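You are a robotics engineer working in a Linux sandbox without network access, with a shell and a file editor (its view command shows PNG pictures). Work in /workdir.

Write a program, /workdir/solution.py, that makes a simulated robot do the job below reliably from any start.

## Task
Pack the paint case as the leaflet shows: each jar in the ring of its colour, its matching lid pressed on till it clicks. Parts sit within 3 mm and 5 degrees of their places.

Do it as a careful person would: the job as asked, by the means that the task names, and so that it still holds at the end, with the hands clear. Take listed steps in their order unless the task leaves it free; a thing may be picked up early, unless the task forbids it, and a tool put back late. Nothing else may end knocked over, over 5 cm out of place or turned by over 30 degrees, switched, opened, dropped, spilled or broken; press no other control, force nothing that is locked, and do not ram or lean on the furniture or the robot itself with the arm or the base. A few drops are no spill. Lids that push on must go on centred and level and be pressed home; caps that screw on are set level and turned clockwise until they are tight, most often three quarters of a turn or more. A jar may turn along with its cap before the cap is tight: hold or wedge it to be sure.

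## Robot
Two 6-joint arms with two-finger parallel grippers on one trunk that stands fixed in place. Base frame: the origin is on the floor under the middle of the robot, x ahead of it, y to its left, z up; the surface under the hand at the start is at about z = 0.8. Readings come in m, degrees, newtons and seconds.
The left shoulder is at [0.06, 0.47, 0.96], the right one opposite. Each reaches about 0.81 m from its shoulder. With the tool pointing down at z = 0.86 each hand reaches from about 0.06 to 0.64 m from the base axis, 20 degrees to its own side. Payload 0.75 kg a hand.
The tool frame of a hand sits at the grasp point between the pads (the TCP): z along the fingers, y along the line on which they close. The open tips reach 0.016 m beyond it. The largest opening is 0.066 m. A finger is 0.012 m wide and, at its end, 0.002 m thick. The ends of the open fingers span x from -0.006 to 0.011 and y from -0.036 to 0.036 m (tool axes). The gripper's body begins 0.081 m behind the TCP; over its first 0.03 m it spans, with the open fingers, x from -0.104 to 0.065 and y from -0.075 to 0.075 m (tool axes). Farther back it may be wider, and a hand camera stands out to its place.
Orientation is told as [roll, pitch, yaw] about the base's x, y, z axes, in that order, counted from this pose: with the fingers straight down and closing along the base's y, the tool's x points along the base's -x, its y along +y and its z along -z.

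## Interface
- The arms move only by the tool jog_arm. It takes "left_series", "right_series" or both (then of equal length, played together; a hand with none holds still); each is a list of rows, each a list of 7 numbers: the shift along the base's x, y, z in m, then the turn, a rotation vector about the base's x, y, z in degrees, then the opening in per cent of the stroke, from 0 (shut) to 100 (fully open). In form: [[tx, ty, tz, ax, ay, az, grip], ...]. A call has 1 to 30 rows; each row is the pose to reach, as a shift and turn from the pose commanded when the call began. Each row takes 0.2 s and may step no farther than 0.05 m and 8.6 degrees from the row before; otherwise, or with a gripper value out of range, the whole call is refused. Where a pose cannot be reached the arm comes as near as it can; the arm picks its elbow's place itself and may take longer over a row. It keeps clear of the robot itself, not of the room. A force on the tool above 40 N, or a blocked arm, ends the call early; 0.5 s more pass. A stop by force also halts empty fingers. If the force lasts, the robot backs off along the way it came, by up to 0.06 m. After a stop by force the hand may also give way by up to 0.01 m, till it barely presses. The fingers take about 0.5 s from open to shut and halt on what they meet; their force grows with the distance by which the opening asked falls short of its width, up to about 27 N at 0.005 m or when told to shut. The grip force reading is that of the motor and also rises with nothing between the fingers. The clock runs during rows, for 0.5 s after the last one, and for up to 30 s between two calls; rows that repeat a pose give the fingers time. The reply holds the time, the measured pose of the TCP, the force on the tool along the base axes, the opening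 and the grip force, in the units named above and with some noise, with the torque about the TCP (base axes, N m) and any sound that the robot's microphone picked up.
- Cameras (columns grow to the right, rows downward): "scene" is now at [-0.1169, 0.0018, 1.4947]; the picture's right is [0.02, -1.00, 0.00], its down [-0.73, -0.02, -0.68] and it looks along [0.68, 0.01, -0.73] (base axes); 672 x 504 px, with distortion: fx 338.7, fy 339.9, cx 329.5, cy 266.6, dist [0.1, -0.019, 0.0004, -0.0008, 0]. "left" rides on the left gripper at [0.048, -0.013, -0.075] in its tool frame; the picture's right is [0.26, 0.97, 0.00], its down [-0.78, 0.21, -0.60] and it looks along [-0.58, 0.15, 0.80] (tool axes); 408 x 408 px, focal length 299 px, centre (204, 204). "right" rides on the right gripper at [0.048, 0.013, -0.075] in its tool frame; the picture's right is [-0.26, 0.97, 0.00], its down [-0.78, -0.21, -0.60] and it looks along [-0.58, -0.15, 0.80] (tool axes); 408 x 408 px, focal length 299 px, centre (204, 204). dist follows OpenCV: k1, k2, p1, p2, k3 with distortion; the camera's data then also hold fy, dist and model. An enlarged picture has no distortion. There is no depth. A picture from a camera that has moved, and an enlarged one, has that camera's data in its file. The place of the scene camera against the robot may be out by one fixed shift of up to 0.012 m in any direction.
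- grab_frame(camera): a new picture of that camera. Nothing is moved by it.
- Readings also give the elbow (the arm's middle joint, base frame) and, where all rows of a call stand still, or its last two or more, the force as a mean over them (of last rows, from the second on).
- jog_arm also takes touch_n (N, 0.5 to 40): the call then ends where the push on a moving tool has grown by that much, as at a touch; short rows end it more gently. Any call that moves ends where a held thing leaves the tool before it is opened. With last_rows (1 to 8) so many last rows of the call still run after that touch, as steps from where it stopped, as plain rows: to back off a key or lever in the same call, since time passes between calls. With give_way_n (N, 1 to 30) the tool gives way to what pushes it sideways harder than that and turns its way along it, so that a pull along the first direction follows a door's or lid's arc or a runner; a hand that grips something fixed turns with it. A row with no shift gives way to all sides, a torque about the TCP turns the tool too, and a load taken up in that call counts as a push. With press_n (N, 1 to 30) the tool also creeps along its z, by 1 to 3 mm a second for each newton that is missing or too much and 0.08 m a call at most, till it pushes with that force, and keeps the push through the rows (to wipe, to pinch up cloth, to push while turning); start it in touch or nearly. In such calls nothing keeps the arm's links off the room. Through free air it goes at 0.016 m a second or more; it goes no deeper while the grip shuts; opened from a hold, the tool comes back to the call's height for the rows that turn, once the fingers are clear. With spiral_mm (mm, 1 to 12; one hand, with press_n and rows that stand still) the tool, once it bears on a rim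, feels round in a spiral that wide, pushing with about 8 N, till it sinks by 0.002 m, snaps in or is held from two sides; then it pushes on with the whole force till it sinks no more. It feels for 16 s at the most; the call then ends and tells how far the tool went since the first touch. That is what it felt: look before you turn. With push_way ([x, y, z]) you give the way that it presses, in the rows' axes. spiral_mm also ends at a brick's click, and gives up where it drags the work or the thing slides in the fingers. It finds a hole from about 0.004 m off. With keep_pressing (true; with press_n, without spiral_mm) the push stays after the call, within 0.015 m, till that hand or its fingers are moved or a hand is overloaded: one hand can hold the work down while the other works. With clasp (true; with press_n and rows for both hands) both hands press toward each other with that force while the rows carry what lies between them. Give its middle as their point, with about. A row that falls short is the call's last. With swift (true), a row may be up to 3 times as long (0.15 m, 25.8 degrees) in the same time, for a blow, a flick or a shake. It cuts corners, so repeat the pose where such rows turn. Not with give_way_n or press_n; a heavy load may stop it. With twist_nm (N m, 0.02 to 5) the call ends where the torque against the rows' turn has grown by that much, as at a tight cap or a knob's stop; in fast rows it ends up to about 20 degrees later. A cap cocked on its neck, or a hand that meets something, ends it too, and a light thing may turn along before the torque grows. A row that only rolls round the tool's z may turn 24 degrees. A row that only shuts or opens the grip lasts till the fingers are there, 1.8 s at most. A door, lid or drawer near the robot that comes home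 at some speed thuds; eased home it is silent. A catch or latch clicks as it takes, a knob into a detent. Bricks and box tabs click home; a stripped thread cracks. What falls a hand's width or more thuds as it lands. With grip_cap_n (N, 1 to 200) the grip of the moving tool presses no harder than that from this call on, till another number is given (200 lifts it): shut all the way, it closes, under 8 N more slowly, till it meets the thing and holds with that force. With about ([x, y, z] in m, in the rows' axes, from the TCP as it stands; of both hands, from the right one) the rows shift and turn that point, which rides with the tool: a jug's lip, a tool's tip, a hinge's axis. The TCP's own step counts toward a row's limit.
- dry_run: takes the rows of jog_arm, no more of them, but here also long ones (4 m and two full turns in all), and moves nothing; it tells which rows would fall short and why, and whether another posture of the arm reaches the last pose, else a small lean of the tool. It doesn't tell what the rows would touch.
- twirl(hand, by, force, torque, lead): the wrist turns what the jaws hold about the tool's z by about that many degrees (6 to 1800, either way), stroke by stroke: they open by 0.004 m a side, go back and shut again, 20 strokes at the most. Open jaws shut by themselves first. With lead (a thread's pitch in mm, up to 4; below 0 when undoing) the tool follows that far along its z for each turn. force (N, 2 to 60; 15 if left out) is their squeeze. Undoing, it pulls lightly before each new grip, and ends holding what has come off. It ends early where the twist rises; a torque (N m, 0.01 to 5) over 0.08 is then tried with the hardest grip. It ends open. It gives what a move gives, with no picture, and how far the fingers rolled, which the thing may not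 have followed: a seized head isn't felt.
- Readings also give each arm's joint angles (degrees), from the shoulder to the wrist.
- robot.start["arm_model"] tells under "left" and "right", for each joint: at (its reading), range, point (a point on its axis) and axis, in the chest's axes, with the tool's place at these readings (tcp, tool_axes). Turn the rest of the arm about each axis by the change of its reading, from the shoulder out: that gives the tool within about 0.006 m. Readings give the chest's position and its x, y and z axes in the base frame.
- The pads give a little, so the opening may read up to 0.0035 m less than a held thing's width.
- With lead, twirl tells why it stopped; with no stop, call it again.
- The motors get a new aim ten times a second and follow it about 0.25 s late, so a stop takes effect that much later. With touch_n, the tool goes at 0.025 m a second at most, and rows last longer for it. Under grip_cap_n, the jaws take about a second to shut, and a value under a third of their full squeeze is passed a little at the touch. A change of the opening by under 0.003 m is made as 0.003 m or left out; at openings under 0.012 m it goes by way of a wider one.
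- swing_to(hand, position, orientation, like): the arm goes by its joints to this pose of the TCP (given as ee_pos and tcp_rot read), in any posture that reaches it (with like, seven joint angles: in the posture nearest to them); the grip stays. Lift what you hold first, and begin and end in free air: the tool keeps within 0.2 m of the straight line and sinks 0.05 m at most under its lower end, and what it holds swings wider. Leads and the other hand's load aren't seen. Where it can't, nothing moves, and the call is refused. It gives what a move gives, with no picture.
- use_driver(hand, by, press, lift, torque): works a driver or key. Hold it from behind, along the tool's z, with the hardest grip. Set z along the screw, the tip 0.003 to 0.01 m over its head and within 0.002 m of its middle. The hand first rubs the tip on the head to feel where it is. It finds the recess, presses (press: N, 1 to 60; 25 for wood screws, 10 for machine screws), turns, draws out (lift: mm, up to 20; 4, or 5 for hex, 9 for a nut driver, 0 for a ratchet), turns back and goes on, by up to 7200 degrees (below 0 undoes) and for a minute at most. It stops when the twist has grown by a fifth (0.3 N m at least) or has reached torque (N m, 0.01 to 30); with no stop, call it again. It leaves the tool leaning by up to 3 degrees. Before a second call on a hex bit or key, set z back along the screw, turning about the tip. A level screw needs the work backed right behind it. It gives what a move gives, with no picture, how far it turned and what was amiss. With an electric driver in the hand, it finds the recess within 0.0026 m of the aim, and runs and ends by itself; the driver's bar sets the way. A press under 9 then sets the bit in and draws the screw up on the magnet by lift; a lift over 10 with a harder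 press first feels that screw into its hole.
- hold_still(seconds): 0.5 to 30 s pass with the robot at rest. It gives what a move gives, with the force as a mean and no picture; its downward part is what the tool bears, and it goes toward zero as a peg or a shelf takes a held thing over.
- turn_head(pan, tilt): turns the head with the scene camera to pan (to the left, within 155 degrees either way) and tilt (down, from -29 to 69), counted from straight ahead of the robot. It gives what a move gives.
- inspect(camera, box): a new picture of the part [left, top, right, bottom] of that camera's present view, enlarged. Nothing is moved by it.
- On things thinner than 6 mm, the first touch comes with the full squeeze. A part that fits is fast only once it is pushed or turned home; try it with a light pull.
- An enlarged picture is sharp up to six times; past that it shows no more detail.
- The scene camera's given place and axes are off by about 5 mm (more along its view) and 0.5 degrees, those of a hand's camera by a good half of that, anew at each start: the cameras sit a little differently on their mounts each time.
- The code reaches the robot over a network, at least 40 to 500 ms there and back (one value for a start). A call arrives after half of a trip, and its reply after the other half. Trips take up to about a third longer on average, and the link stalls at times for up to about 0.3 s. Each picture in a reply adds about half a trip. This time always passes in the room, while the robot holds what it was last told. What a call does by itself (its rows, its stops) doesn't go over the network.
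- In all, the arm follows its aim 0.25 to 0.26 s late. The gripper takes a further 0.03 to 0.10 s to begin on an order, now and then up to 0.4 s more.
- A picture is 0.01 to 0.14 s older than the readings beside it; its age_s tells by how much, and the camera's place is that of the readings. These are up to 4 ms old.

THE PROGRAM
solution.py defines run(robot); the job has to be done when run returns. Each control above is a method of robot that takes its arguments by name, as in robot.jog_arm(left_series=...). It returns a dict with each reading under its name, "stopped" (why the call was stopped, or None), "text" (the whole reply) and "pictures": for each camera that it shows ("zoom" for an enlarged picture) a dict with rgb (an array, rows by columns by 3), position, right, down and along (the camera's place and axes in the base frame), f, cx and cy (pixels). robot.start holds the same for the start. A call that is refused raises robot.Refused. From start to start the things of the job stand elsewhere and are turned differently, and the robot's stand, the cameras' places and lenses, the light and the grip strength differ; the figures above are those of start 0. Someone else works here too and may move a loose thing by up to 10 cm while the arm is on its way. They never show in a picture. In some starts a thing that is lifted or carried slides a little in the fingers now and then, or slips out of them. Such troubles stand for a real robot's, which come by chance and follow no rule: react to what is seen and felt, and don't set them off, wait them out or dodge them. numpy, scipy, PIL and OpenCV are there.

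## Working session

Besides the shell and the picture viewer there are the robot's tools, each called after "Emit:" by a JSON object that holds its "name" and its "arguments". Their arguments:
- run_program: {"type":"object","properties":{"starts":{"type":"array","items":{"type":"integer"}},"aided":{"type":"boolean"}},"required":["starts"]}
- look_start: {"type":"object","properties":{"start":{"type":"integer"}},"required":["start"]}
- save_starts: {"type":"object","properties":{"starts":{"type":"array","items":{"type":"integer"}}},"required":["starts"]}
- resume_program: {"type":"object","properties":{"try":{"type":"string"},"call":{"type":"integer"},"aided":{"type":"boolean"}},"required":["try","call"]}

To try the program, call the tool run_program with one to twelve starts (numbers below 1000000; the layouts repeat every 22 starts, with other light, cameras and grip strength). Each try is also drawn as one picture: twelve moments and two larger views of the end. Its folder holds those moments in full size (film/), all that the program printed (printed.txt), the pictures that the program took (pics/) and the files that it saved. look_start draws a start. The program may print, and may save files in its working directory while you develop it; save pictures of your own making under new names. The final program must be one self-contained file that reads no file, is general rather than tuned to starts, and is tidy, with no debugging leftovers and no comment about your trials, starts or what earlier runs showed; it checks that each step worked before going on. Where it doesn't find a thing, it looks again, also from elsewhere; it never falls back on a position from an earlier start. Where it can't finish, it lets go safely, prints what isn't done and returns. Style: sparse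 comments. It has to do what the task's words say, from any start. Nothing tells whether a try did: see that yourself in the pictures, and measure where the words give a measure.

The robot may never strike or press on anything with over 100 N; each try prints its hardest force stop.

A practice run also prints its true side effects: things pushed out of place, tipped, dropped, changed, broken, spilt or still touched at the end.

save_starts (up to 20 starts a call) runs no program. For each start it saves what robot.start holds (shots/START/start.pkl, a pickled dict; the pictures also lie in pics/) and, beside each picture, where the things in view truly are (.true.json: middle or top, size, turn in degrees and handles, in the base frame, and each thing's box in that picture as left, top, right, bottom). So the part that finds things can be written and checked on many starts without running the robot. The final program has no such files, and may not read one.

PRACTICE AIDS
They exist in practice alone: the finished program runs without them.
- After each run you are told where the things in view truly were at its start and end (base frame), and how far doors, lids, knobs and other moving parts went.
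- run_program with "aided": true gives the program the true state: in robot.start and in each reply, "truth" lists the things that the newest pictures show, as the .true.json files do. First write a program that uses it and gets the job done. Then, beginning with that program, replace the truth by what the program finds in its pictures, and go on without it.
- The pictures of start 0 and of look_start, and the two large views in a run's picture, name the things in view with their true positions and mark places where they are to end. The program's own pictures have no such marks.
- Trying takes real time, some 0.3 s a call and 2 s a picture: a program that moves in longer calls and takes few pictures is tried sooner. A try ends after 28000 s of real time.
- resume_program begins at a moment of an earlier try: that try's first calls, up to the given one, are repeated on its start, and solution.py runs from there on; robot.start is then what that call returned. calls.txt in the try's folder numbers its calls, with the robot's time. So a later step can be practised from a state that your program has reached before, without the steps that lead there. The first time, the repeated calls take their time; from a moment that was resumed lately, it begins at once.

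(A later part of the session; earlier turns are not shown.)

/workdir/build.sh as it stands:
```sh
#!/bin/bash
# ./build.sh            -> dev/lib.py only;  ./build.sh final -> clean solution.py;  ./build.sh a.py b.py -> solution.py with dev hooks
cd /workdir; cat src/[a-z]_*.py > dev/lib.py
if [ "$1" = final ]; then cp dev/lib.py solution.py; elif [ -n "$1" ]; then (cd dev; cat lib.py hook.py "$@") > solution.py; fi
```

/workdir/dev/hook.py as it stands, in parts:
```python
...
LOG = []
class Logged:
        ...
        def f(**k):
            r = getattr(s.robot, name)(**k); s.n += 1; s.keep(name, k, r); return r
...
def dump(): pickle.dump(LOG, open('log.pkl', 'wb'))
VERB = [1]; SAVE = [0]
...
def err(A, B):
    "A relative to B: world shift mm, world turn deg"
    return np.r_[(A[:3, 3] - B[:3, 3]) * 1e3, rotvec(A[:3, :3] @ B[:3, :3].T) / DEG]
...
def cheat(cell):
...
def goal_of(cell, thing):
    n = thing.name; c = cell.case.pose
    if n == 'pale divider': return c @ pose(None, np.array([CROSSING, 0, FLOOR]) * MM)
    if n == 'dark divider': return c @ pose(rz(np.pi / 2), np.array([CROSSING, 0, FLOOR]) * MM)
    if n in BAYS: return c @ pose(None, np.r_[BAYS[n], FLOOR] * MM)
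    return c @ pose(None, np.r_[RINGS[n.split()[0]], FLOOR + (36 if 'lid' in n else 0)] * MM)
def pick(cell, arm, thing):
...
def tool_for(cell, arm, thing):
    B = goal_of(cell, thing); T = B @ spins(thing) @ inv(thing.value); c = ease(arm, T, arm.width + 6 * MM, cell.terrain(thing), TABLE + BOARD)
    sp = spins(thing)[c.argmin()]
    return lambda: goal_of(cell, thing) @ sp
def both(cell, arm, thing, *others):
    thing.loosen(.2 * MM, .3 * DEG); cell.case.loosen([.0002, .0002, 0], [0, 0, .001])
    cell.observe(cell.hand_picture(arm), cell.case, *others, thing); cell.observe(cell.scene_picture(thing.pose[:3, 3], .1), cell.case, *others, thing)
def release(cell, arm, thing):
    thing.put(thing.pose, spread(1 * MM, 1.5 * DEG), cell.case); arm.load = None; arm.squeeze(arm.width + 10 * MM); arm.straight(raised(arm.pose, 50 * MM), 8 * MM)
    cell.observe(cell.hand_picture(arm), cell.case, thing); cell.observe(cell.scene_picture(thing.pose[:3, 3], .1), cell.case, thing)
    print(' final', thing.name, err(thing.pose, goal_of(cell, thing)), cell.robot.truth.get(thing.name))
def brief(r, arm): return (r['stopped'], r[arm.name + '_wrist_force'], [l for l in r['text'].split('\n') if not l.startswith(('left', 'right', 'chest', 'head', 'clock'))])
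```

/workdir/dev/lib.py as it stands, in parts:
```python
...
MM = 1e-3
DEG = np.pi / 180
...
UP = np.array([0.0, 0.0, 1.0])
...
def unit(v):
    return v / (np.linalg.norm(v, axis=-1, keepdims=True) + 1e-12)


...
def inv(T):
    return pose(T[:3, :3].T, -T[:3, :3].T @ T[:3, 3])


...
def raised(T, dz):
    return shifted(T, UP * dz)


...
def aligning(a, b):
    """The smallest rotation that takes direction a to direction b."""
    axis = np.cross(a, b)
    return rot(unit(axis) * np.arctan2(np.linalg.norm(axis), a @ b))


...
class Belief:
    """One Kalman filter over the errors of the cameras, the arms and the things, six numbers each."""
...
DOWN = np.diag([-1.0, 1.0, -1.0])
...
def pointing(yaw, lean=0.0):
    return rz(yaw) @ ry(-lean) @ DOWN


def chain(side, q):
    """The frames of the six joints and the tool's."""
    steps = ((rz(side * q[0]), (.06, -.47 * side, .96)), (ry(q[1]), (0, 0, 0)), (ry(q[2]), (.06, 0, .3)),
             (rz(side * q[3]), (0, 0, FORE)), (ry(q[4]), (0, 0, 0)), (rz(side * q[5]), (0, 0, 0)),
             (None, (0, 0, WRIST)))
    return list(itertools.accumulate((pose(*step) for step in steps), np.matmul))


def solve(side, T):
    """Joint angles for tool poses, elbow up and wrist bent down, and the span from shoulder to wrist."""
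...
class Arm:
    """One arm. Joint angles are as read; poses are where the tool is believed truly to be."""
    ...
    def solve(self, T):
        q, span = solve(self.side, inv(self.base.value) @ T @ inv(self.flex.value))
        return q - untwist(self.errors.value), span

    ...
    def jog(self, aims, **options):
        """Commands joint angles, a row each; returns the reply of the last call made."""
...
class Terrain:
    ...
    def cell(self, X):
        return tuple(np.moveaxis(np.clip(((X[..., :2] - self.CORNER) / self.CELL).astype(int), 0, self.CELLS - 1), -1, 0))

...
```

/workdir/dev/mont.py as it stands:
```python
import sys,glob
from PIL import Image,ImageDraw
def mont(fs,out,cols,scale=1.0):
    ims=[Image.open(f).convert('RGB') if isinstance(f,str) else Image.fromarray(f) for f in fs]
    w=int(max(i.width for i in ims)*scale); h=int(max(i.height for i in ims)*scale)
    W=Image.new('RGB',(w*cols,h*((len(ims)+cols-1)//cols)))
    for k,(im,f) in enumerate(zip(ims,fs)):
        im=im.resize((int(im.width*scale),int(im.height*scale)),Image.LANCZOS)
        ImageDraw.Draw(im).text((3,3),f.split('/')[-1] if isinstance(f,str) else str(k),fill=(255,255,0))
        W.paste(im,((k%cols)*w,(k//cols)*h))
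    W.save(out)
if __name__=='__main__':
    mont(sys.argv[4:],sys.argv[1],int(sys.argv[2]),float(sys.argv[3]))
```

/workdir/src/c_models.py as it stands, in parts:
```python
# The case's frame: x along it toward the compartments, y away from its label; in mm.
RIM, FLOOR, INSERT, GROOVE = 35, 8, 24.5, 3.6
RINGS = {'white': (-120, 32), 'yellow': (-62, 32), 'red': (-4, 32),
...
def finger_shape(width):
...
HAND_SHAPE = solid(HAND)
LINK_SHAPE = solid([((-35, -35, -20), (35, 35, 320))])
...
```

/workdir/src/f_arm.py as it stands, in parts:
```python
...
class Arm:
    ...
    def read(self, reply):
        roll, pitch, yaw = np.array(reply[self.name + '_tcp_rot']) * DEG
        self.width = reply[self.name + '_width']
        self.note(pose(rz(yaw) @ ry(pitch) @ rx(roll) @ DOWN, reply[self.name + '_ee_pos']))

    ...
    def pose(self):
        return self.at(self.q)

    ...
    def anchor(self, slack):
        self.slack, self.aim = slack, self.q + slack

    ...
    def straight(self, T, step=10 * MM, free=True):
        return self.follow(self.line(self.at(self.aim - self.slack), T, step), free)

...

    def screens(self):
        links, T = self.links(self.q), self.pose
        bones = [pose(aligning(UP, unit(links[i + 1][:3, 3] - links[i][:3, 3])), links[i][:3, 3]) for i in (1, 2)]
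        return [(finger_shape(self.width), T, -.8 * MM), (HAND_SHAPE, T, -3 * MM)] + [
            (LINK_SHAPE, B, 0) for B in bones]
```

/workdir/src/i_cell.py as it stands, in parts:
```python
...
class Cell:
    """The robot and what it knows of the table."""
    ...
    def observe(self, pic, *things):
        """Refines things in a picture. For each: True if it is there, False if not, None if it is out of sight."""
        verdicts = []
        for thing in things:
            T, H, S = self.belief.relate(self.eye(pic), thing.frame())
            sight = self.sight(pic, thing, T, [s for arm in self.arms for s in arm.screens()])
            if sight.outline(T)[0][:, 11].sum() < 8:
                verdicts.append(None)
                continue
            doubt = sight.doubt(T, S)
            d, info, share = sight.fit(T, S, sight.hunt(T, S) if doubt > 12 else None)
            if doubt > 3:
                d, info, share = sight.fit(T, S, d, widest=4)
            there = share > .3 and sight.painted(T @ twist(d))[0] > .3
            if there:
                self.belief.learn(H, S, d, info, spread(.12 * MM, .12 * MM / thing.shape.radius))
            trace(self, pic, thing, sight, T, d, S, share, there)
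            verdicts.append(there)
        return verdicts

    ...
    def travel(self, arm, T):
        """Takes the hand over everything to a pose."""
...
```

Emit:
{"name": "run_program", "arguments": {"starts": [8], "aided": true}}

```text
start 8: the program ran to its end; ended at 126 s after 75 calls; force stops 0; side effects: none; picture: runs/012_start8/film.png
truly, at the start (base frame, m): beech paint case middle [0.38, 0.01, 0.817], turned -90.0 degrees; white pigment jar middle [0.357, 0.364, 0.831], turned 26.0 degrees; yellow pigment jar middle [0.44, 0.312, 0.831], turned -90.0 degrees; red pigment jar middle [0.427, 0.456, 0.831], turned -89.0 degrees; green pigment jar middle [0.445, 0.206, 0.831], turned -70.0 degrees; blue pigment jar middle [0.37, 0.456, 0.831], turned -90.0 degrees; black pigment jar middle [0.427, 0.399, 0.831], turned -92.0 degrees; pale divider middle [0.388, -0.262, 0.828], turned -86.0 degrees; dark divider middle [0.438, -0.259, 0.828], turned -86.0 degrees; teal stone muller middle [0.458, -0.401, 0.844], turned 155.0 degrees; brown binder bottle middle [0.321, -0.235, 0.851], turned 92.0 degrees; white mixing cup middle [0.276, -0.381, 0.836], turned 82.0 degrees; pink brush soap middle [0.311, -0.303, 0.837], turned -86.0 degrees; white jar lid middle [0.306, 0.482, 0.814], turned -165.0 degrees; yellow jar lid middle [0.3, 0.312, 0.814], turned -90.0 degrees; red jar lid middle [0.376, 0.222, 0.814], turned -167.0 degrees
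truly, at the end (base frame, m): beech paint case middle [0.375, 0.01, 0.817], turned -89.0 degrees; white pigment jar middle [0.357, 0.364, 0.831], turned 26.0 degrees; yellow pigment jar middle [0.405, 0.072, 0.832], turned -122.0 degrees; red pigment jar middle [0.427, 0.456, 0.831], turned -89.0 degrees; green pigment jar middle [0.445, 0.206, 0.831], turned -70.0 degrees; blue pigment jar middle [0.37, 0.456, 0.831], turned -90.0 degrees; black pigment jar middle [0.427, 0.399, 0.831], turned -92.0 degrees; pale divider middle [0.388, -0.262, 0.828], turned -86.0 degrees; dark divider middle [0.438, -0.259, 0.828], turned -86.0 degrees; teal stone muller middle [0.458, -0.401, 0.844], turned 155.0 degrees; brown binder bottle middle [0.321, -0.235, 0.851], turned 92.0 degrees; white mixing cup middle [0.276, -0.381, 0.836], turned 82.0 degrees; pink brush soap middle [0.311, -0.303, 0.837], turned -86.0 degrees; white jar lid middle [0.306, 0.482, 0.814], turned -165.0 degrees; yellow jar lid middle [0.3, 0.312, 0.814], turned -90.0 degrees; red jar lid middle [0.376, 0.222, 0.814], turned -167.0 degrees
1.7  -19.15 -24.17] [-4.27  2.12 -0.78] mah 1.8 LOST
  seen [-0.21  1.29 10.83 -0.07  0.15  0.08]
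 peck 53 [-2.36 -1.23 19.18  0.09 -0.01 -0.33] [-2.05 -1.53 17.65 -0.55 -0.02 -0.63] (None, [2.6, -4.1, 13.4], [])
 peck 56 [-2.37 -0.06 17.97  0.22 -0.16 -0.13] [-1.   -1.57 17.66 -0.61  0.06 -0.63] (None, [-9.6, 9.5, 10.8], [])
 peck 59 [-1.26 -0.06 17.28  0.36 -0.18 -0.33] [ 0.43  1.27 10.29 -0.03  0.28  0.17] (None, [1.2, -0.8, 4.0], [])
   [61] scene case share 0.93 paint 0.95 d [-0.01  0.02 -0.02] [ 0.02  0.   -0.  ] mah 0.3 
   [61] scene yellow jar share 0.16 paint 0.59 d [ -4.22 -17.99 -26.91] [-4.35  4.02 -0.64] mah 2.1 LOST
  seen [-1.14  1.16 10.23 -0.04  0.28  0.1 ]
 before spiral [-0.57 -0.94 19.97  0.09 -0.01 -0.33]
 spiral 64 99.0 [ 0.75 -0.27  1.55 -0.3  -0.33 -0.63] ('stopped in row 2 (left hand): it sank and bears again, or is held from two sides; the commanded pose is now the measured one', [0.8, -2.0, 1.9], ['the left tool went since the first touch: [-0.0004, 0.0004, -0.0146]', 'stopped in row 2 (left hand): it sank and bears again, or is held from two sides; the commanded pose is now the measured one'])
   [66] scene case share 0.92 paint 0.96 d [ 0.02  0.07 -0.02] [ 0.01  0.   -0.  ] mah 0.4 
   [66] scene yellow jar share 0.23 paint 0.63 d [ -5.42 -15.71 -27.5 ] [-5.31  0.96  0.16] mah 1.9 LOST
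  seen [-0.6  -0.24  1.46 -0.29 -0.34 -0.72]
 before spiral [-1.51 -2.51 18.97 -0.05  0.01 -0.43]
 spiral 69 121.5 [-5.93  0.9   1.22 -0.27 -0.97  0.78] ('stopped in row 2 (left hand): it sank and bears again, or is held from two sides; the commanded pose is now the measured one', [1.4, -1.8, 1.6], ['the left tool went since the first touch: [-0.0049, 0.004, -0.0163]', 'stopped in row 2 (left hand): it sank and bears again, or is held from two sides; the commanded pose is now the measured one'])
   [71] scene case share 0.26 paint 0.44 d [ 0.06  0.05 -0.  ] [ 0.   -0.    0.02] mah 0.4 LOST
   [71] scene yellow jar share 0.17 paint 0.60 d [  1.49 -18.51 -16.61] [-1.73  1.82 -0.89] mah 1.7 LOST
  seen [-7.32  0.75  1.2  -0.33 -0.95  0.73]
   [75] scene case share 0.25 paint 0.45 d [ 0.   -0.03 -0.  ] [-0.   -0.    0.02] mah 0.3 LOST
   [75] scene yellow jar share 0.86 paint 0.95 d [0.84 0.54 0.49] [-0.94 -0.1  -0.  ] mah 1.3 
 final yellow jar [ -7.27  -0.18   1.67   0.1   -0.1  -29.27] {'name': 'yellow pigment jar', 'centre': [0.405, 0.072, 0.832], 'size': [0.036, 0.036, 0.046], 'yaw': -122.0, 'tilt': 0, 'foot_top_z': [0.809, 0.855], 'call': 75}
```

```bash
cd /workdir/runs/012_start8 && head -42 printed.txt | cut -c1-220; ls ov_*; python3 ../../dev/mont.py /tmp/a.png 3 .55 $(ls ov_* | sed -n '2p;4p;6p;7p;8p;9p;10p;11p;12p')
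```

```text
   [5] scene case share 0.94 paint 0.98 d [ -0.74 -10.45  15.13] [ 0.3  -0.28  0.3 ] mah 2.6 
[True]
left offsets [0. 0. 0. 0. 0. 0.]
right offsets [0. 0. 0. 0. 0. 0.]
pick yellow jar cost 0.0 0.0 lean 0.0 call 15
 at grasp [-0.28  0.87 -0.4  -0.13 -0.06 -0.1 ]
 width 0.0347 29.0 [-0.08  0.87 -1.5  -0.32  0.01 -0.2 ]
 in hand [-0.87 -0.08 -1.5  -0.01 -0.32 -0.2 ]
   [27] scene case share 0.91 paint 0.94 d [ 0.    0.21 -0.19] [ 0.12 -0.   -0.02] mah 1.2 
   [27] scene yellow jar share 0.09 paint 0.42 d [  4.41 -25.35 -37.72] [-5.32  2.2  -1.14] mah 2.6 LOST
   [30] scene case share 0.93 paint 0.95 d [-0.03  0.15 -0.08] [ 0.06  0.   -0.01] mah 0.8 
   [30] scene yellow jar share 0.10 paint 0.54 d [  9.3  -24.33 -30.81] [-4.09  1.41 -1.42] mah 2.4 LOST
 peck 32 [-2.82 -0.8  19.87 -0.19  0.01 -0.43] [ 0.46 -2.03 17.56 -0.22 -0.28 -0.23] (None, [-11.3, 10.9, 8.8], [])
 peck 35 [-3.66 -2.43 18.68 -0.24  0.22 -0.43] [ 0.84  1.92 11.29  0.04  0.2   0.07] (None, [-5.0, 3.0, 2.0], [])
   [37] scene case share 0.92 paint 0.96 d [-0.08  0.2  -0.11] [ 0.03  0.01 -0.01] mah 0.7 
   [37] scene yellow jar share 0.10 paint 0.45 d [  4.13 -17.95 -24.54] [-3.54 -0.28 -0.52] mah 1.8 LOST
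  seen [-0.36  1.65 11.47 -0.    0.2   0.05]
 peck 40 [-4.56 -1.42 19.77 -0.13 -0.07 -0.42] [ 1.27 -0.37 16.16 -0.2  -0.13 -0.32] (None, [-11.4, 11.9, 5.2], [])
 peck 43 [-2.96 -1.84 20.58  0.03  0.06  0.08] [ 1.15  1.67 10.58  0.03  0.06 -0.22] (None, [-1.6, 0.6, 4.2], [])
   [45] scene case share 0.92 paint 0.96 d [ 0.08 -0.02 -0.04] [ 0.03  0.   -0.  ] mah 0.6 
   [45] scene yellow jar share 0.15 paint 0.56 d [ -0.85 -18.87 -24.72] [-3.6   1.93 -0.58] mah 1.8 LOST
  seen [-0.16  1.51 10.37 -0.06  0.09 -0.26]
 peck 48 [-1.32 -2.32 20.55 -0.23 -0.41 -0.22] [ 1.32  1.59 10.98 -0.04  0.14  0.08] (None, [-0.1, -0.6, 2.7], [])
   [50] scene case share 0.92 paint 0.95 d [-0.02  0.03 -0.03] [0.02 0.01 0.01] mah 0.4 
   [50] scene yellow jar share 0.10 paint 0.51 d [  1.7  -19.15 -24.17] [-4.27  2.12 -0.78] mah 1.8 LOST
  seen [-0.21  1.29 10.83 -0.07  0.15  0.08]
 peck 53 [-2.36 -1.23 19.18  0.09 -0.01 -0.33] [-2.05 -1.53 17.65 -0.55 -0.02 -0.63] (None, [2.6, -4.1, 13.4], [])
 peck 56 [-2.37 -0.06 17.97  0.22 -0.16 -0.13] [-1.   -1.57 17.66 -0.61  0.06 -0.63] (None, [-9.6, 9.5, 10.8], [])
 peck 59 [-1.26 -0.06 17.28  0.36 -0.18 -0.33] [ 0.43  1.27 10.29 -0.03  0.28  0.17] (None, [1.2, -0.8, 4.0], [])
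   [61] scene case share 0.93 paint 0.95 d [-0.01  0.02 -0.02] [ 0.02  0.   -0.  ] mah 0.3 
   [61] scene yellow jar share 0.16 paint 0.59 d [ -4.22 -17.99 -26.91] [-4.35  4.02 -0.64] mah 2.1 LOST
  seen [-1.14  1.16 10.23 -0.04  0.28  0.1 ]
 before spiral [-0.57 -0.94 19.97  0.09 -0.01 -0.33]
 spiral 64 99.0 [ 0.75 -0.27  1.55 -0.3  -0.33 -0.63] ('stopped in row 2 (left hand): it sank and bears again, or is held from two sides; the commanded pose is now the measured one', [0.8, -2.0, 1.9], ['the left tool wen
   [66] scene case share 0.92 paint 0.96 d [ 0.02  0.07 -0.02] [ 0.01  0.   -0.  ] mah 0.4 
   [66] scene yellow jar share 0.23 paint 0.63 d [ -5.42 -15.71 -27.5 ] [-5.31  0.96  0.16] mah 1.9 LOST
  seen [-0.6  -0.24  1.46 -0.29 -0.34 -0.72]
 before spiral [-1.51 -2.51 18.97 -0.05  0.01 -0.43]
 spiral 69 121.5 [-5.93  0.9   1.22 -0.27 -0.97  0.78] ('stopped in row 2 (left hand): it sank and bears again, or is held from two sides; the commanded pose is now the measured one', [1.4, -1.8, 1.6], ['the left tool we
   [71] scene case share 0.26 paint 0.44 d [ 0.06  0.05 -0.  ] [ 0.   -0.    0.02] mah 0.4 LOST
   [71] scene yellow jar share 0.17 paint 0.60 d [  1.49 -18.51 -16.61] [-1.73  1.82 -0.89] mah 1.7 LOST
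  seen [-7.32  0.75  1.2  -0.33 -0.95  0.73]
ov_0005.jpg
ov_0027.jpg
ov_0030.jpg
ov_0037.jpg
ov_0045.jpg
ov_0050.jpg
ov_0061.jpg
ov_0066.jpg
ov_0071.jpg
ov_0075.jpg
```

View /tmp/a.png

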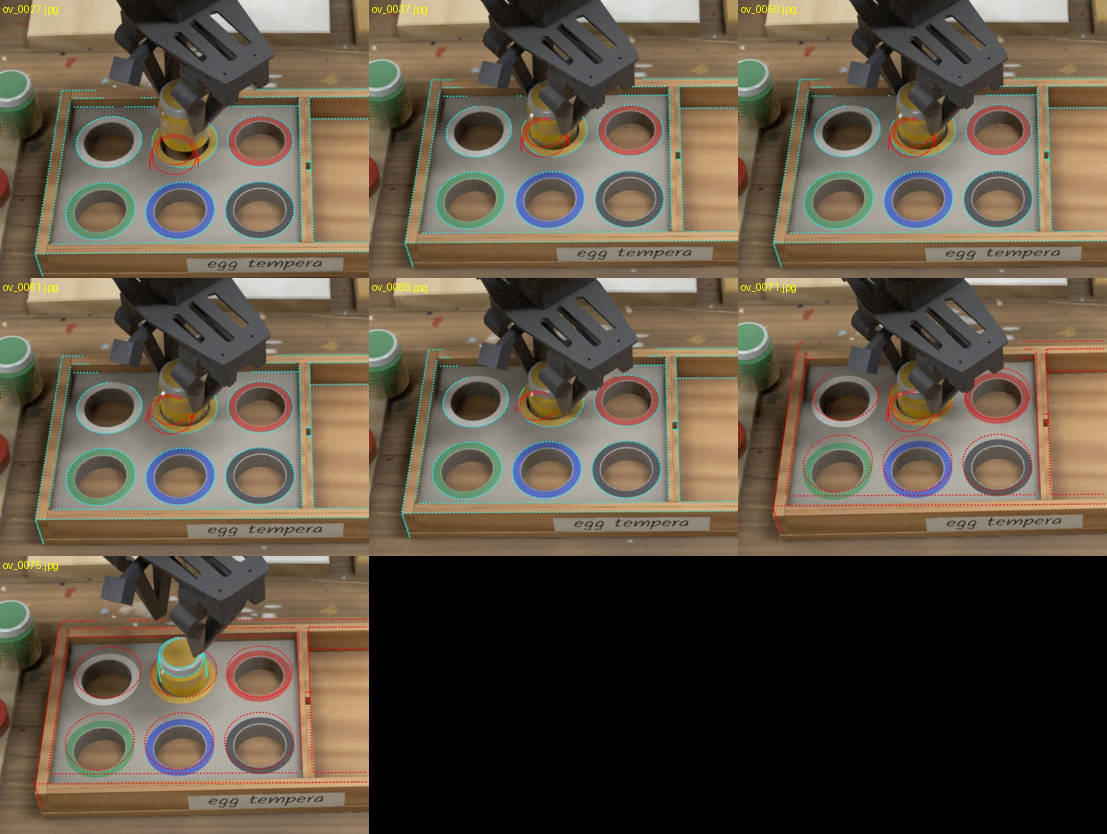

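```bash
cd /workdir && python3 - <<'E'
s=open('src/f_arm.py').read()
i=s.index('    def screens(self):')
s=s[:i]+'''    def screens(self, own):
        """The shapes by which the arm hides things, from its own camera or from another."""
        links, T = self.links(self.q), self.pose
        bones = [pose(aligning(UP, unit(links[i + 1][:3, 3] - links[i][:3, 3])), links[i][:3, 3]) for i in (1, 2)]
        return [(finger_shape(self.width), T, -.8 * MM)] + (
            [] if own else [(HAND_SHAPE, T, -3 * MM)] + [(LINK_SHAPE, B, 0) for B in bones])
'''
open('src/f_arm.py','w').write(s)
s=open('src/i_cell.py').read()
s=s.replace("for s in arm.screens()]","for s in arm.screens(arm is pic.arm)]")
open('src/i_cell.py','w').write(s)
E
sed -i 's/RIM, FLOOR, INSERT, GROOVE = 35, 8,/RIM, FLOOR, INSERT, GROOVE = 35, 9,/' src/c_models.py
cat > dev/x2.py <<'E'
def run(robot):
    R=Logged(robot); cell=Cell(R); VERB[0]=2; SAVE[0]=1
    try:
        cheat(cell); arm=cell.arms[0]
        for colour in ('yellow',):
            thing=cell.things[colour+' jar']; pick(cell,arm,thing); goal=tool_for(cell,arm,thing); T=lambda h: raised(goal(),h*MM)@inv(thing.value)
            cell.travel(arm,T(32)); both(cell,arm,thing); arm.straight(T(21),4*MM); both(cell,arm,thing)
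            for k in range(8):
                arm.straight(T(19),2*MM); e0=err(thing.pose,goal())
                r=arm.straight(T(11),2*MM,free=False); e=err(thing.pose,goal()); print(' peck',R.n,e0,e,brief(r,arm))
                if e[2]<14: break
                arm.straight(T(23),4*MM,free=False); arm.anchor(arm.slack)
            r=arm.straight(T(-2),3*MM,free=False); print(' down',err(thing.pose,goal()),brief(r,arm))
            release(cell,arm,thing); jar=thing
            thing=cell.things[colour+' lid']; pick(cell,arm,thing); goal=tool_for(cell,arm,thing); T=lambda h: raised(goal(),h*MM)@inv(thing.value)
            cell.travel(arm,T(28)); both(cell,arm,thing,jar); arm.straight(T(15),4*MM); both(cell,arm,thing,jar); print('jar',err(jar.pose,goal_of(cell,jar)))
            for h in (11,6,2,-2,-6,-12,-18,-24):
                r=arm.straight(T(h),2*MM,free=h>10); print(' lid',h,R.n,err(thing.pose,goal()),brief(r,arm))
                if 'click' in r['text']: break
            both(cell,arm,thing,jar); print('  seen',err(thing.pose,goal())); arm.straight(thing.pose@inv(thing.value),free=False)
            release(cell,arm,thing)
    finally: dump()
E
./build.sh x2.py
```

```text
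(no output)
```

Emit:
{"name": "run_program", "arguments": {"starts": [8], "aided": true}}

```text
start 8: the program ran to its end; ended at 98 s after 70 calls; force stops 0; side effects: none; picture: runs/013_start8/film.png
truly, at the start (base frame, m): beech paint case middle [0.38, 0.01, 0.817], turned -90.0 degrees; white pigment jar middle [0.357, 0.364, 0.831], turned 26.0 degrees; yellow pigment jar middle [0.44, 0.312, 0.831], turned -90.0 degrees; red pigment jar middle [0.427, 0.456, 0.831], turned -89.0 degrees; green pigment jar middle [0.445, 0.206, 0.831], turned -70.0 degrees; blue pigment jar middle [0.37, 0.456, 0.831], turned -90.0 degrees; black pigment jar middle [0.427, 0.399, 0.831], turned -92.0 degrees; pale divider middle [0.388, -0.262, 0.828], turned -86.0 degrees; dark divider middle [0.438, -0.259, 0.828], turned -86.0 degrees; teal stone muller middle [0.458, -0.401, 0.844], turned 155.0 degrees; brown binder bottle middle [0.321, -0.235, 0.851], turned 92.0 degrees; white mixing cup middle [0.276, -0.381, 0.836], turned 82.0 degrees; pink brush soap middle [0.311, -0.303, 0.837], turned -86.0 degrees; white jar lid middle [0.306, 0.482, 0.814], turned -165.0 degrees; yellow jar lid middle [0.3, 0.312, 0.814], turned -90.0 degrees; red jar lid middle [0.376, 0.222, 0.814], turned -167.0 degrees
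truly, at the end (base frame, m): beech paint case middle [0.38, 0.01, 0.817], turned -90.0 degrees; white pigment jar middle [0.357, 0.364, 0.831], turned 26.0 degrees; yellow pigment jar middle [0.412, 0.073, 0.832], turned -120.0 degrees; red pigment jar middle [0.427, 0.456, 0.831], turned -89.0 degrees; green pigment jar middle [0.445, 0.206, 0.831], turned -70.0 degrees; blue pigment jar middle [0.37, 0.456, 0.831], turned -90.0 degrees; black pigment jar middle [0.427, 0.399, 0.831], turned -92.0 degrees; pale divider middle [0.388, -0.262, 0.828], turned -86.0 degrees; dark divider middle [0.438, -0.259, 0.828], turned -86.0 degrees; teal stone muller middle [0.458, -0.401, 0.844], turned 155.0 degrees; brown binder bottle middle [0.321, -0.235, 0.851], turned 92.0 degrees; white mixing cup middle [0.276, -0.381, 0.836], turned 82.0 degrees; pink brush soap middle [0.311, -0.303, 0.837], turned -86.0 degrees; white jar lid middle [0.306, 0.482, 0.814], turned -165.0 degrees; yellow jar lid middle [0.412, 0.073, 0.852], turned -111.0 degrees; red jar lid middle [0.376, 0.222, 0.814], turned -167.0 degrees
 0.    0.08 -0.  ] mah 1.0 
   [52] scene yellow lid share 0.86 paint 0.95 d [-0.69  0.31  0.81] [-0.34 -0.19 -0.11] mah 4.3 
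   [54] left case share 0.85 paint 0.78 d [-0.04  0.05  0.18] [-0.09 -0.04 -0.03] mah 0.8 
   [54] left yellow jar share 0.63 paint 0.93 d [-0.22  0.14 -0.21] [ 0.24  0.   -0.  ] mah 1.6 
   [54] left yellow lid share 0.64 paint 0.91 d [ 0.08 -0.03 -0.16] [0.08 0.09 0.  ] mah 0.8 
   [55] scene case share 0.94 paint 0.96 d [ 0.08 -0.14 -0.06] [0.02 0.   0.01] mah 1.2 
   [55] scene yellow jar share 0.83 paint 0.92 d [ 0.11 -0.03 -0.05] [-0.07  0.07 -0.  ] mah 1.2 
   [55] scene yellow lid share 0.82 paint 0.95 d [-0.37  0.22  0.38] [-0.04 -0.05 -0.03] mah 3.0 
jar [ -0.48   0.5   -0.23   0.08  -0.71 -30.2 ]
 lid 11 56 [-0.77 -1.27 13.1  -0.28  0.03  0.12] (None, [11.7, -13.9, -0.6], [])
 lid 6 57 [ 1.32  1.17  7.61 -0.23 -0.2   0.01] (None, [-0.9, -1.3, 5.4], [])
 lid 2 58 [ 1.3   1.6   2.01 -0.15 -0.13 -0.  ] (None, [1.5, -1.6, 4.3], [])
 lid -2 59 [ 2.03  0.75  1.1  -0.31 -0.26 -0.  ] (None, [5.3, -6.1, 10.7], [])
 lid -6 60 [ 2.37  0.2   0.89 -0.46 -0.39 -0.01] (None, [4.3, -6.3, 14.2], [])
 lid -12 61 [ 2.99 -0.67  0.68 -0.93 -0.77 -0.02] (None, [2.1, -3.4, 19.4], [])
 lid -18 62 [ 3.89 -1.8  -0.73 -1.32 -1.08 -0.03] (None, [1.5, -2.0, 22.2], ['heard: snap'])
 lid -24 63 [ 4.27 -2.66 -4.33 -1.49 -1.35 -0.14] (None, [-3.0, 1.7, 22.7], [])
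   [64] left case share 0.81 paint 0.80 d [ 0.32 -0.01  0.08] [-0.15 -0.05 -0.08] mah 1.4 
   [64] left yellow jar share 0.11 paint 0.66 d [ 0.07 -0.11  0.03] [-0.02 -0.02  0.01] mah 0.6 LOST
   [64] left yellow lid share 0.71 paint 0.95 d [0.29 0.74 1.11] [ 0.28  0.18 -0.  ] mah 5.9 
   [65] scene case share 0.92 paint 0.96 d [-0.07  0.23 -0.09] [0.01 0.01 0.01] mah 0.9 
   [65] scene yellow jar share 0.19 paint 0.66 d [ 0.02 -0.01 -0.05] [0.09 0.02 0.01] mah 0.8 LOST
  seen [ 2.89 -2.96 -3.71 -1.42 -1.67 -0.08]
   [69] left case share 0.89 paint 0.84 d [-0.31  0.15 -0.04] [0.01 0.05 0.09] mah 0.9 
   [69] left yellow lid share 0.82 paint 0.98 d [-0.26 -2.19  1.13] [ 1.25 -2.51 -0.  ] mah 3.1 
   [70] scene case share 0.93 paint 0.98 d [-0.01 -0.15 -0.04] [0.   0.   0.01] mah 1.5 
   [70] scene yellow lid share 0.81 paint 0.98 d [-0.87 -0.54  1.42] [-1.89  2.4   0.01] mah 5.0 
 final yellow lid [  1.92   0.7   -1.44  -1.39  -1.25 -20.29] {'name': 'yellow jar lid', 'centre': [0.412, 0.073, 0.852], 'size': [0.038, 0.038, 0.013], 'yaw': -111.0, 'tilt': 0, 'foot_top_z': [0.846, 0.859], 'call': 70}
```

```bash
cd /workdir/runs/013_start8 && head -40 printed.txt | cut -c1-180; python3 ../../dev/mont.py /tmp/a.png 4 .42 $(ls ov_* | sed -n '2p;6p;7p;8p;11p;12p;13p;16p;17p;20p;21p;22p')
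```

```text
   [5] scene case share 0.94 paint 0.98 d [ -0.66 -10.35  15.14] [ 0.34 -0.29  0.29] mah 2.6 
[True]
   [7] left case share 0.97 paint 0.96 d [-3.83 -2.98 -0.73] [-1.33  0.02  0.33] mah 1.2 
   [9] left case share 0.89 paint 0.94 d [-0.42 -0.94 -1.18] [-0.03  0.35 -0.09] mah 1.3 
left offsets [ 0.41 -0.06  0.21 -0.78 -1.07  0.31]
   [12] right case share 0.97 paint 0.96 d [ 3.13  5.25 -0.03] [ 1.78 -1.77  1.85] mah 1.8 
   [14] right case share 0.96 paint 0.96 d [-0.3  -0.51 -0.3 ] [-0.01 -0.03 -0.01] mah 0.7 
right offsets [-0.8  -0.37  0.47  2.22 -0.48  0.88]
pick yellow jar cost 0.0 0.0 lean 0.0 call 15
   [17] left yellow jar share 0.73 paint 0.91 d [ 0.28  0.58 -0.18] [ 0.06 -0.   -0.01] mah 0.3 
   [19] left yellow jar share 0.75 paint 0.88 d [-0.06 -0.07  0.01] [0.06 0.03 0.  ] mah 0.3 
 at grasp [ 1.49  2.17  0.07 -0.18 -0.14  0.05]
 width 0.0347 29.1 [ 1.29  2.26 -0.22 -0.09 -0.17 -0.06]
   [24] left yellow jar share 0.70 paint 0.81 d [-2.    1.21  0.23] [ 0.03 -0.43 -0.  ] mah 1.9 
 in hand [-0.11  0.18 -0.44  0.16  0.35 -0.06]
   [26] left case share 0.86 paint 0.79 d [ 0.59 -0.49  0.49] [-0.26 -0.14 -0.22] mah 1.3 
   [26] left yellow jar share 0.76 paint 0.83 d [-0.09  0.01 -0.09] [0.01 0.15 0.  ] mah 0.5 
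   [27] scene case share 0.93 paint 0.95 d [-0.05  0.18 -0.16] [ 0.11 -0.01 -0.02] mah 1.1 
   [27] scene yellow jar share 0.81 paint 0.82 d [0.02 0.14 0.17] [-0.03 -0.24 -0.05] mah 1.2 
   [29] left case share 0.86 paint 0.80 d [ 0.18 -0.36  0.1 ] [-0.13 -0.04 -0.08] mah 1.4 
   [29] left yellow jar share 0.79 paint 0.88 d [-0.09  0.14 -0.06] [0.16 0.18 0.  ] mah 0.9 
   [30] scene case share 0.92 paint 0.95 d [-0.17  0.34 -0.14] [0.05 0.02 0.  ] mah 1.5 
   [30] scene yellow jar share 0.89 paint 0.87 d [-0.05  0.19  0.1 ] [ 0.13 -0.06 -0.02] mah 1.2 
 peck 32 [ 2.32  2.77 19.83 -0.35  0.33  0.08] [-0.65 -0.97 16.05 -0.05 -0.05 -0.14] (None, [-2.5, 4.6, 8.5], [])
 peck 35 [ 1.88  1.6  17.94 -0.26  0.05  0.26] [ 0.52 -0.1  13.27 -0.08 -0.31 -0.16] (None, [2.5, -1.8, 3.9], [])
 down [ 0.64  0.53  0.88 -0.03 -0.38 -0.2 ] (None, [1.9, -1.0, 4.0], [])
   [39] left case share 0.89 paint 0.83 d [0.11 0.44 0.09] [ 0.05 -0.02  0.06] mah 0.7 
   [39] left yellow jar share 0.86 paint 0.96 d [ 0.36 -1.41 -0.51] [0.06 0.43 0.01] mah 1.6 
   [40] scene case share 0.93 paint 0.97 d [-0.01 -0.01 -0.08] [0.02 0.   0.01] mah 0.8 
   [40] scene yellow jar share 0.89 paint 0.97 d [ 0.45  0.09 -0.14] [-0.02 -0.28 -0.  ] mah 1.3 
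 final yellow jar [ -0.83   0.55   0.23   0.17  -0.48 -30.2 ] {'name': 'yellow pigment jar', 'centre': [0.411, 0.072, 0.832], 'size': [0.036, 0.036, 0.046], 'yaw': -121.0, 'tilt': 
pick yellow lid cost 0.0 1.4 lean 0.0 call 40
   [42] left yellow lid share 0.89 paint 0.98 d [-0.67  0.79 -2.22] [ 0.14 -0.01 -0.02] mah 2.3 
   [44] left yellow lid share 0.80 paint 0.95 d [0.36 0.01 0.08] [ 0.16 -0.02 -0.05] mah 0.9 
 at grasp [ 0.42 -1.79  0.19 -0.09 -0.12 -0.38]
 width 0.037 30.7 [ 1.41 -3.    0.09 -0.13 -0.21 -0.88]
   [49] left yellow lid share 0.72 paint 0.94 d [2.77 1.26 0.17] [0.75 0.41 0.01] mah 2.5 
 in hand [ 0.28  0.47 -0.11 -0.52 -0.55 -0.87]
   [51] left case share 0.85 paint 0.79 d [ 0.13 -0.31  0.95] [-0.12 -0.03 -0.08] mah 1.0 
   [51] left yellow jar share 0.66 paint 0.95 d [ 0.06 -0.   -0.09] [ 0.27 -0.14 -0.  ] mah 1.2 
```

View /tmp/a.png

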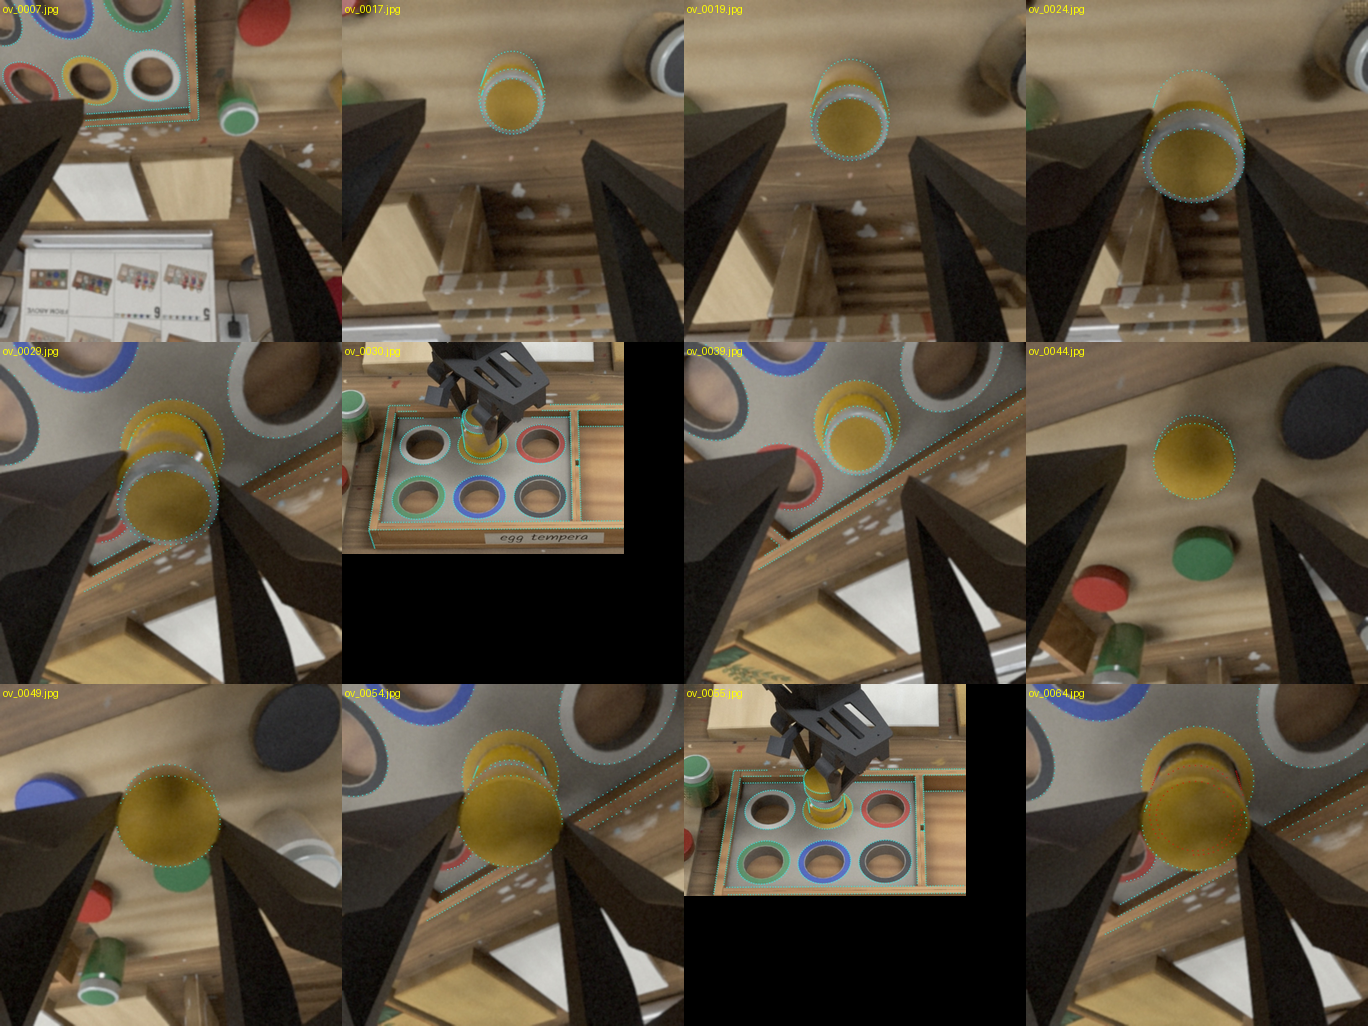

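```bash
cd /workdir/runs && sed -n '/^def run/,$p' 008_start8/solution.py | cut -c1-200; head -c 2500 008_start8/printed.txt
```

```text
def run(robot):
    b=B(robot); rng=np.random.default_rng(0); np.set_printoptions(precision=2,suppress=True,linewidth=250)
    h='left'
    b.go('right',[0.33,-0.4,1.1],tool(0),it=1)
    try:
        b.go(h,[0.38,0.08,0.94],tool(-40,10),it=2)
        cur=[Rof(b.r,h),np.array(b.r[h+'_ee_pos'])]
        meas=lambda: ik(h,Rof(b.r,h),np.array(b.r[h+'_ee_pos']),q6(b.r[h+'_joint angles']))
        q0=meas()
        def send(poses):
            rows=[[*map(float,p-cur[1]),*map(float,Rot.from_matrix(R@cur[0].T).as_rotvec(degrees=True)),100] for R,p in poses]
            r=b.call('jog_arm',left_series=rows); cur[0],cur[1]=poses[-1]
            return r
        for j,st in enumerate((.06,.15,.12,.12,.1,.1)):
            q=q0.copy(); Q=[]
            for sg,n in ((1,16),(-1,24),(1,8)):
                for i in range(n):
                    q[j]+=np.radians(st*sg); send([fk(h,q)]*2); Q.append(np.degrees(np.r_[q[j]-q0[j],meas()-q0]))
            Q=np.array(Q); print('joint',j,'step',st); print(' '.join('%d'%round(v*100) for v in Q[:,j+1])); print('   others range',np.ptp(Q[:,1:],axis=0))
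    finally: b.save()
joint 0 step 0.06
-2 -2 -3 0 0 -1 15 15 26 26 26 27 36 41 45 50 51 51 51 51 51 38 38 38 38 36 26 21 13 13 3 -5 -20 -20 -20 -20 -40 -40 -56 -56 -57 -57 -57 -55 -53 -52 -35 -35
   others range [1.07 0.23 0.27 0.32 0.72 0.46]
joint 1 step 0.15
31 31 33 51 55 86 89 119 121 122 149 154 160 167 210 217 217 217 218 219 218 220 220 217 215 215 212 203 188 173 165 163 124 122 119 102 100 61 54 54 53 41 45 43 41 39 40 38
   others range [0.15 1.89 0.45 0.31 0.66 0.25]
joint 2 step 0.12
-30 13 30 27 42 31 34 86 97 111 113 125 164 164 194 196 199 199 197 196 135 141 135 104 76 70 70 73 23 28 23 17 11 -17 -50 -47 -48 -62 -79 -74 -77 -66 -63 -61 -46 -44 -44 -43
   others range [0.06 0.15 2.78 0.2  0.81 0.17]
joint 3 step 0.12
-18 -18 -18 -16 -18 24 27 56 56 68 68 68 89 89 120 153 153 133 134 133 110 110 90 80 80 58 58 47 46 39 28 28 -24 -24 -46 -63 -78 -78 -88 -88 -88 -88 -100 -88 -88 -88 -60 -60
   others range [0.24 0.15 0.53 2.53 0.54 0.35]
joint 4 step 0.1
-54 -42 -47 -52 -41 2 6 2 16 61 81 67 67 68 77 124 127 88 87 89 92 95 64 67 56 53 56 29 29 21 21 -22 -22 -21 -34 -33 -72 -75 -74 -72 -71 -69 -71 -71 -71 -74 -8 -8
   others range [0.16 0.11 0.47 0.6  2.02 0.36]
joint 5 step 0.1
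-61 -61 -61 22 21 21 21 21 58 59 59 70 70 105 105 105 105 106 106 106 104 90 98 99 88 88 50 49 34 32 33 -27 -27 -27 -27 -67 -67 -67 -59 -59 -59 -59 -60 -60 -60 -67 -67 -67
   others range [0.16 0.13 0.23 0.48 0.33 1.73]
```

```bash
cd /workdir && cat > dev/x3.py <<'E'
def run(robot):
    R=Logged(robot); b=Belief(); rng=np.random.default_rng(0)
    try:
        a=Arm(R,'right',b); a.straight(pose(pointing(0),(.3,-.5,1.12)),.04)
        a=Arm(R,'left',b); a.read(LOG[-1][2]); T=pose(pointing(-40*DEG,8*DEG),(.42,.05,.96)); a.straight(T,.04); q0=a.q.copy()
        sg=np.sign(a.solve(raised(T,-.01))[0]-q0); sg[sg==0]=1; print(sg)
        def test(name,f):
            E=[]
            for k in range(9):
                q=q0+rng.normal(0,.15,6)*DEG; f(q); Tq=chain(-1,q)[-1]; E.append(np.r_[err(a.pose,Tq),(a.q-q)/DEG])
            E=np.array(E[1:]); print(name,'sd',E.std(0)[:6],E.std(0)[6:],'mean',E.mean(0)[6:])
        B=sg*np.array([.8,2,1.6,1.6,1.6,1.6])*DEG
        test('A one row ',lambda q:a.jog([q-B,q-B,q]))
        test('B hold 3  ',lambda q:a.jog([q-B,q-B,q,q,q,q]))
        test('C four    ',lambda q:a.jog([q-B,q-B]+[q-B*k for k in (.75,.5,.25,0)]))
        test('D twelve  ',lambda q:a.jog([q-B,q-B]+[q-B*k for k in np.linspace(1,0,13)[1:]]))
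        test('F touch   ',lambda q:(a.jog([q-B,q-B]),a.jog([q],touch_n=39)))
        test('G big     ',lambda q:a.jog([q-1.6*B,q-1.6*B,q]))
        def sw(q):
            a.jog([q-B,q-B]); Tq=chain(-1,q)[-1]; M=Tq[:3,:3]@DOWN
            a.read(R.swing_to(hand='left',position=Tq[:3,3].tolist(),orientation=(np.array([np.arctan2(M[2,1],M[2,2]),-np.arcsin(M[2,0]),np.arctan2(M[1,0],M[0,0])])/DEG).tolist())); a.aim=q
        test('E swing   ',sw); print(R.clock)
    finally: dump()
E
./build.sh x3.py
```

```text
(no output)
```

Emit:
{"name": "run_program", "arguments": {"starts": [8]}}

```text
start 8: the program ran to its end; ended at 130 s after 83 calls; force stops 0; side effects: none; picture: runs/014_start8/film.png
truly, at the start (base frame, m): beech paint case middle [0.38, 0.01, 0.817], turned -90.0 degrees; white pigment jar middle [0.357, 0.364, 0.831], turned 26.0 degrees; yellow pigment jar middle [0.44, 0.312, 0.831], turned -90.0 degrees; red pigment jar middle [0.427, 0.456, 0.831], turned -89.0 degrees; green pigment jar middle [0.445, 0.206, 0.831], turned -70.0 degrees; blue pigment jar middle [0.37, 0.456, 0.831], turned -90.0 degrees; black pigment jar middle [0.427, 0.399, 0.831], turned -92.0 degrees; pale divider middle [0.388, -0.262, 0.828], turned -86.0 degrees; dark divider middle [0.438, -0.259, 0.828], turned -86.0 degrees; teal stone muller middle [0.458, -0.401, 0.844], turned 155.0 degrees; brown binder bottle middle [0.321, -0.235, 0.851], turned 92.0 degrees; white mixing cup middle [0.276, -0.381, 0.836], turned 82.0 degrees; pink brush soap middle [0.311, -0.303, 0.837], turned -86.0 degrees; white jar lid middle [0.306, 0.482, 0.814], turned -165.0 degrees; yellow jar lid middle [0.3, 0.312, 0.814], turned -90.0 degrees;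 red jar lid middle [0.376, 0.222, 0.814], turned -167.0 degrees
truly, at the end (base frame, m): beech paint case middle [0.38, 0.01, 0.817], turned -90.0 degrees; white pigment jar middle [0.357, 0.364, 0.831], turned 26.0 degrees; yellow pigment jar middle [0.44, 0.312, 0.831], turned -90.0 degrees; red pigment jar middle [0.427, 0.456, 0.831], turned -89.0 degrees; green pigment jar middle [0.445, 0.206, 0.831], turned -70.0 degrees; blue pigment jar middle [0.37, 0.456, 0.831], turned -90.0 degrees; black pigment jar middle [0.427, 0.399, 0.831], turned -92.0 degrees; pale divider middle [0.388, -0.262, 0.828], turned -86.0 degrees; dark divider middle [0.438, -0.259, 0.828], turned -86.0 degrees; teal stone muller middle [0.458, -0.401, 0.844], turned 155.0 degrees; brown binder bottle middle [0.321, -0.235, 0.851], turned 92.0 degrees; white mixing cup middle [0.276, -0.381, 0.836], turned 82.0 degrees; pink brush soap middle [0.311, -0.303, 0.837], turned -86.0 degrees; white jar lid middle [0.306, 0.482, 0.814], turned -165.0 degrees; yellow jar lid middle [0.3, 0.312, 0.814], turned -90.0 degrees; red jar lid middle [0.376, 0.222, 0.814], turned -167.0 degrees
[ 1. -1.  1. -1. -1.  1.]
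A one row  sd [0.74 0.51 1.26 0.14 0.09 0.11] [0.09 0.14 0.26 0.12 0.2  0.17] mean [-0.2   1.06 -0.94  0.02  0.49 -0.07]
B hold 3   sd [0.34 0.54 1.   0.09 0.09 0.11] [0.07 0.14 0.26 0.08 0.26 0.14] mean [-0.12  0.84 -0.65 -0.09  0.25  0.03]
C four     sd [0.32 0.38 0.92 0.12 0.12 0.08] [0.08 0.11 0.17 0.15 0.15 0.1 ] mean [-0.16  0.92 -0.61 -0.05  0.18  0.08]
D twelve   sd [0.2  0.45 0.87 0.09 0.1  0.1 ] [0.07 0.09 0.25 0.11 0.21 0.14] mean [-0.15  1.11 -0.84 -0.04  0.41 -0.05]
F touch    sd [0.59 0.57 0.45 0.15 0.06 0.12] [0.06 0.17 0.35 0.1  0.25 0.15] mean [-0.16  1.04 -0.81  0.02  0.27  0.01]
G big      sd [0.49 0.37 0.42 0.09 0.11 0.15] [0.08 0.11 0.24 0.14 0.18 0.19] mean [-0.02  1.06 -0.82  0.12  0.35  0.1 ]
E swing    sd [0.26 0.29 0.73 0.16 0.12 0.19] [0.07 0.12 0.22 0.15 0.25 0.18] mean [-0.11  2.21 -0.04  0.23  0.4  -0.2 ]
129.5
```

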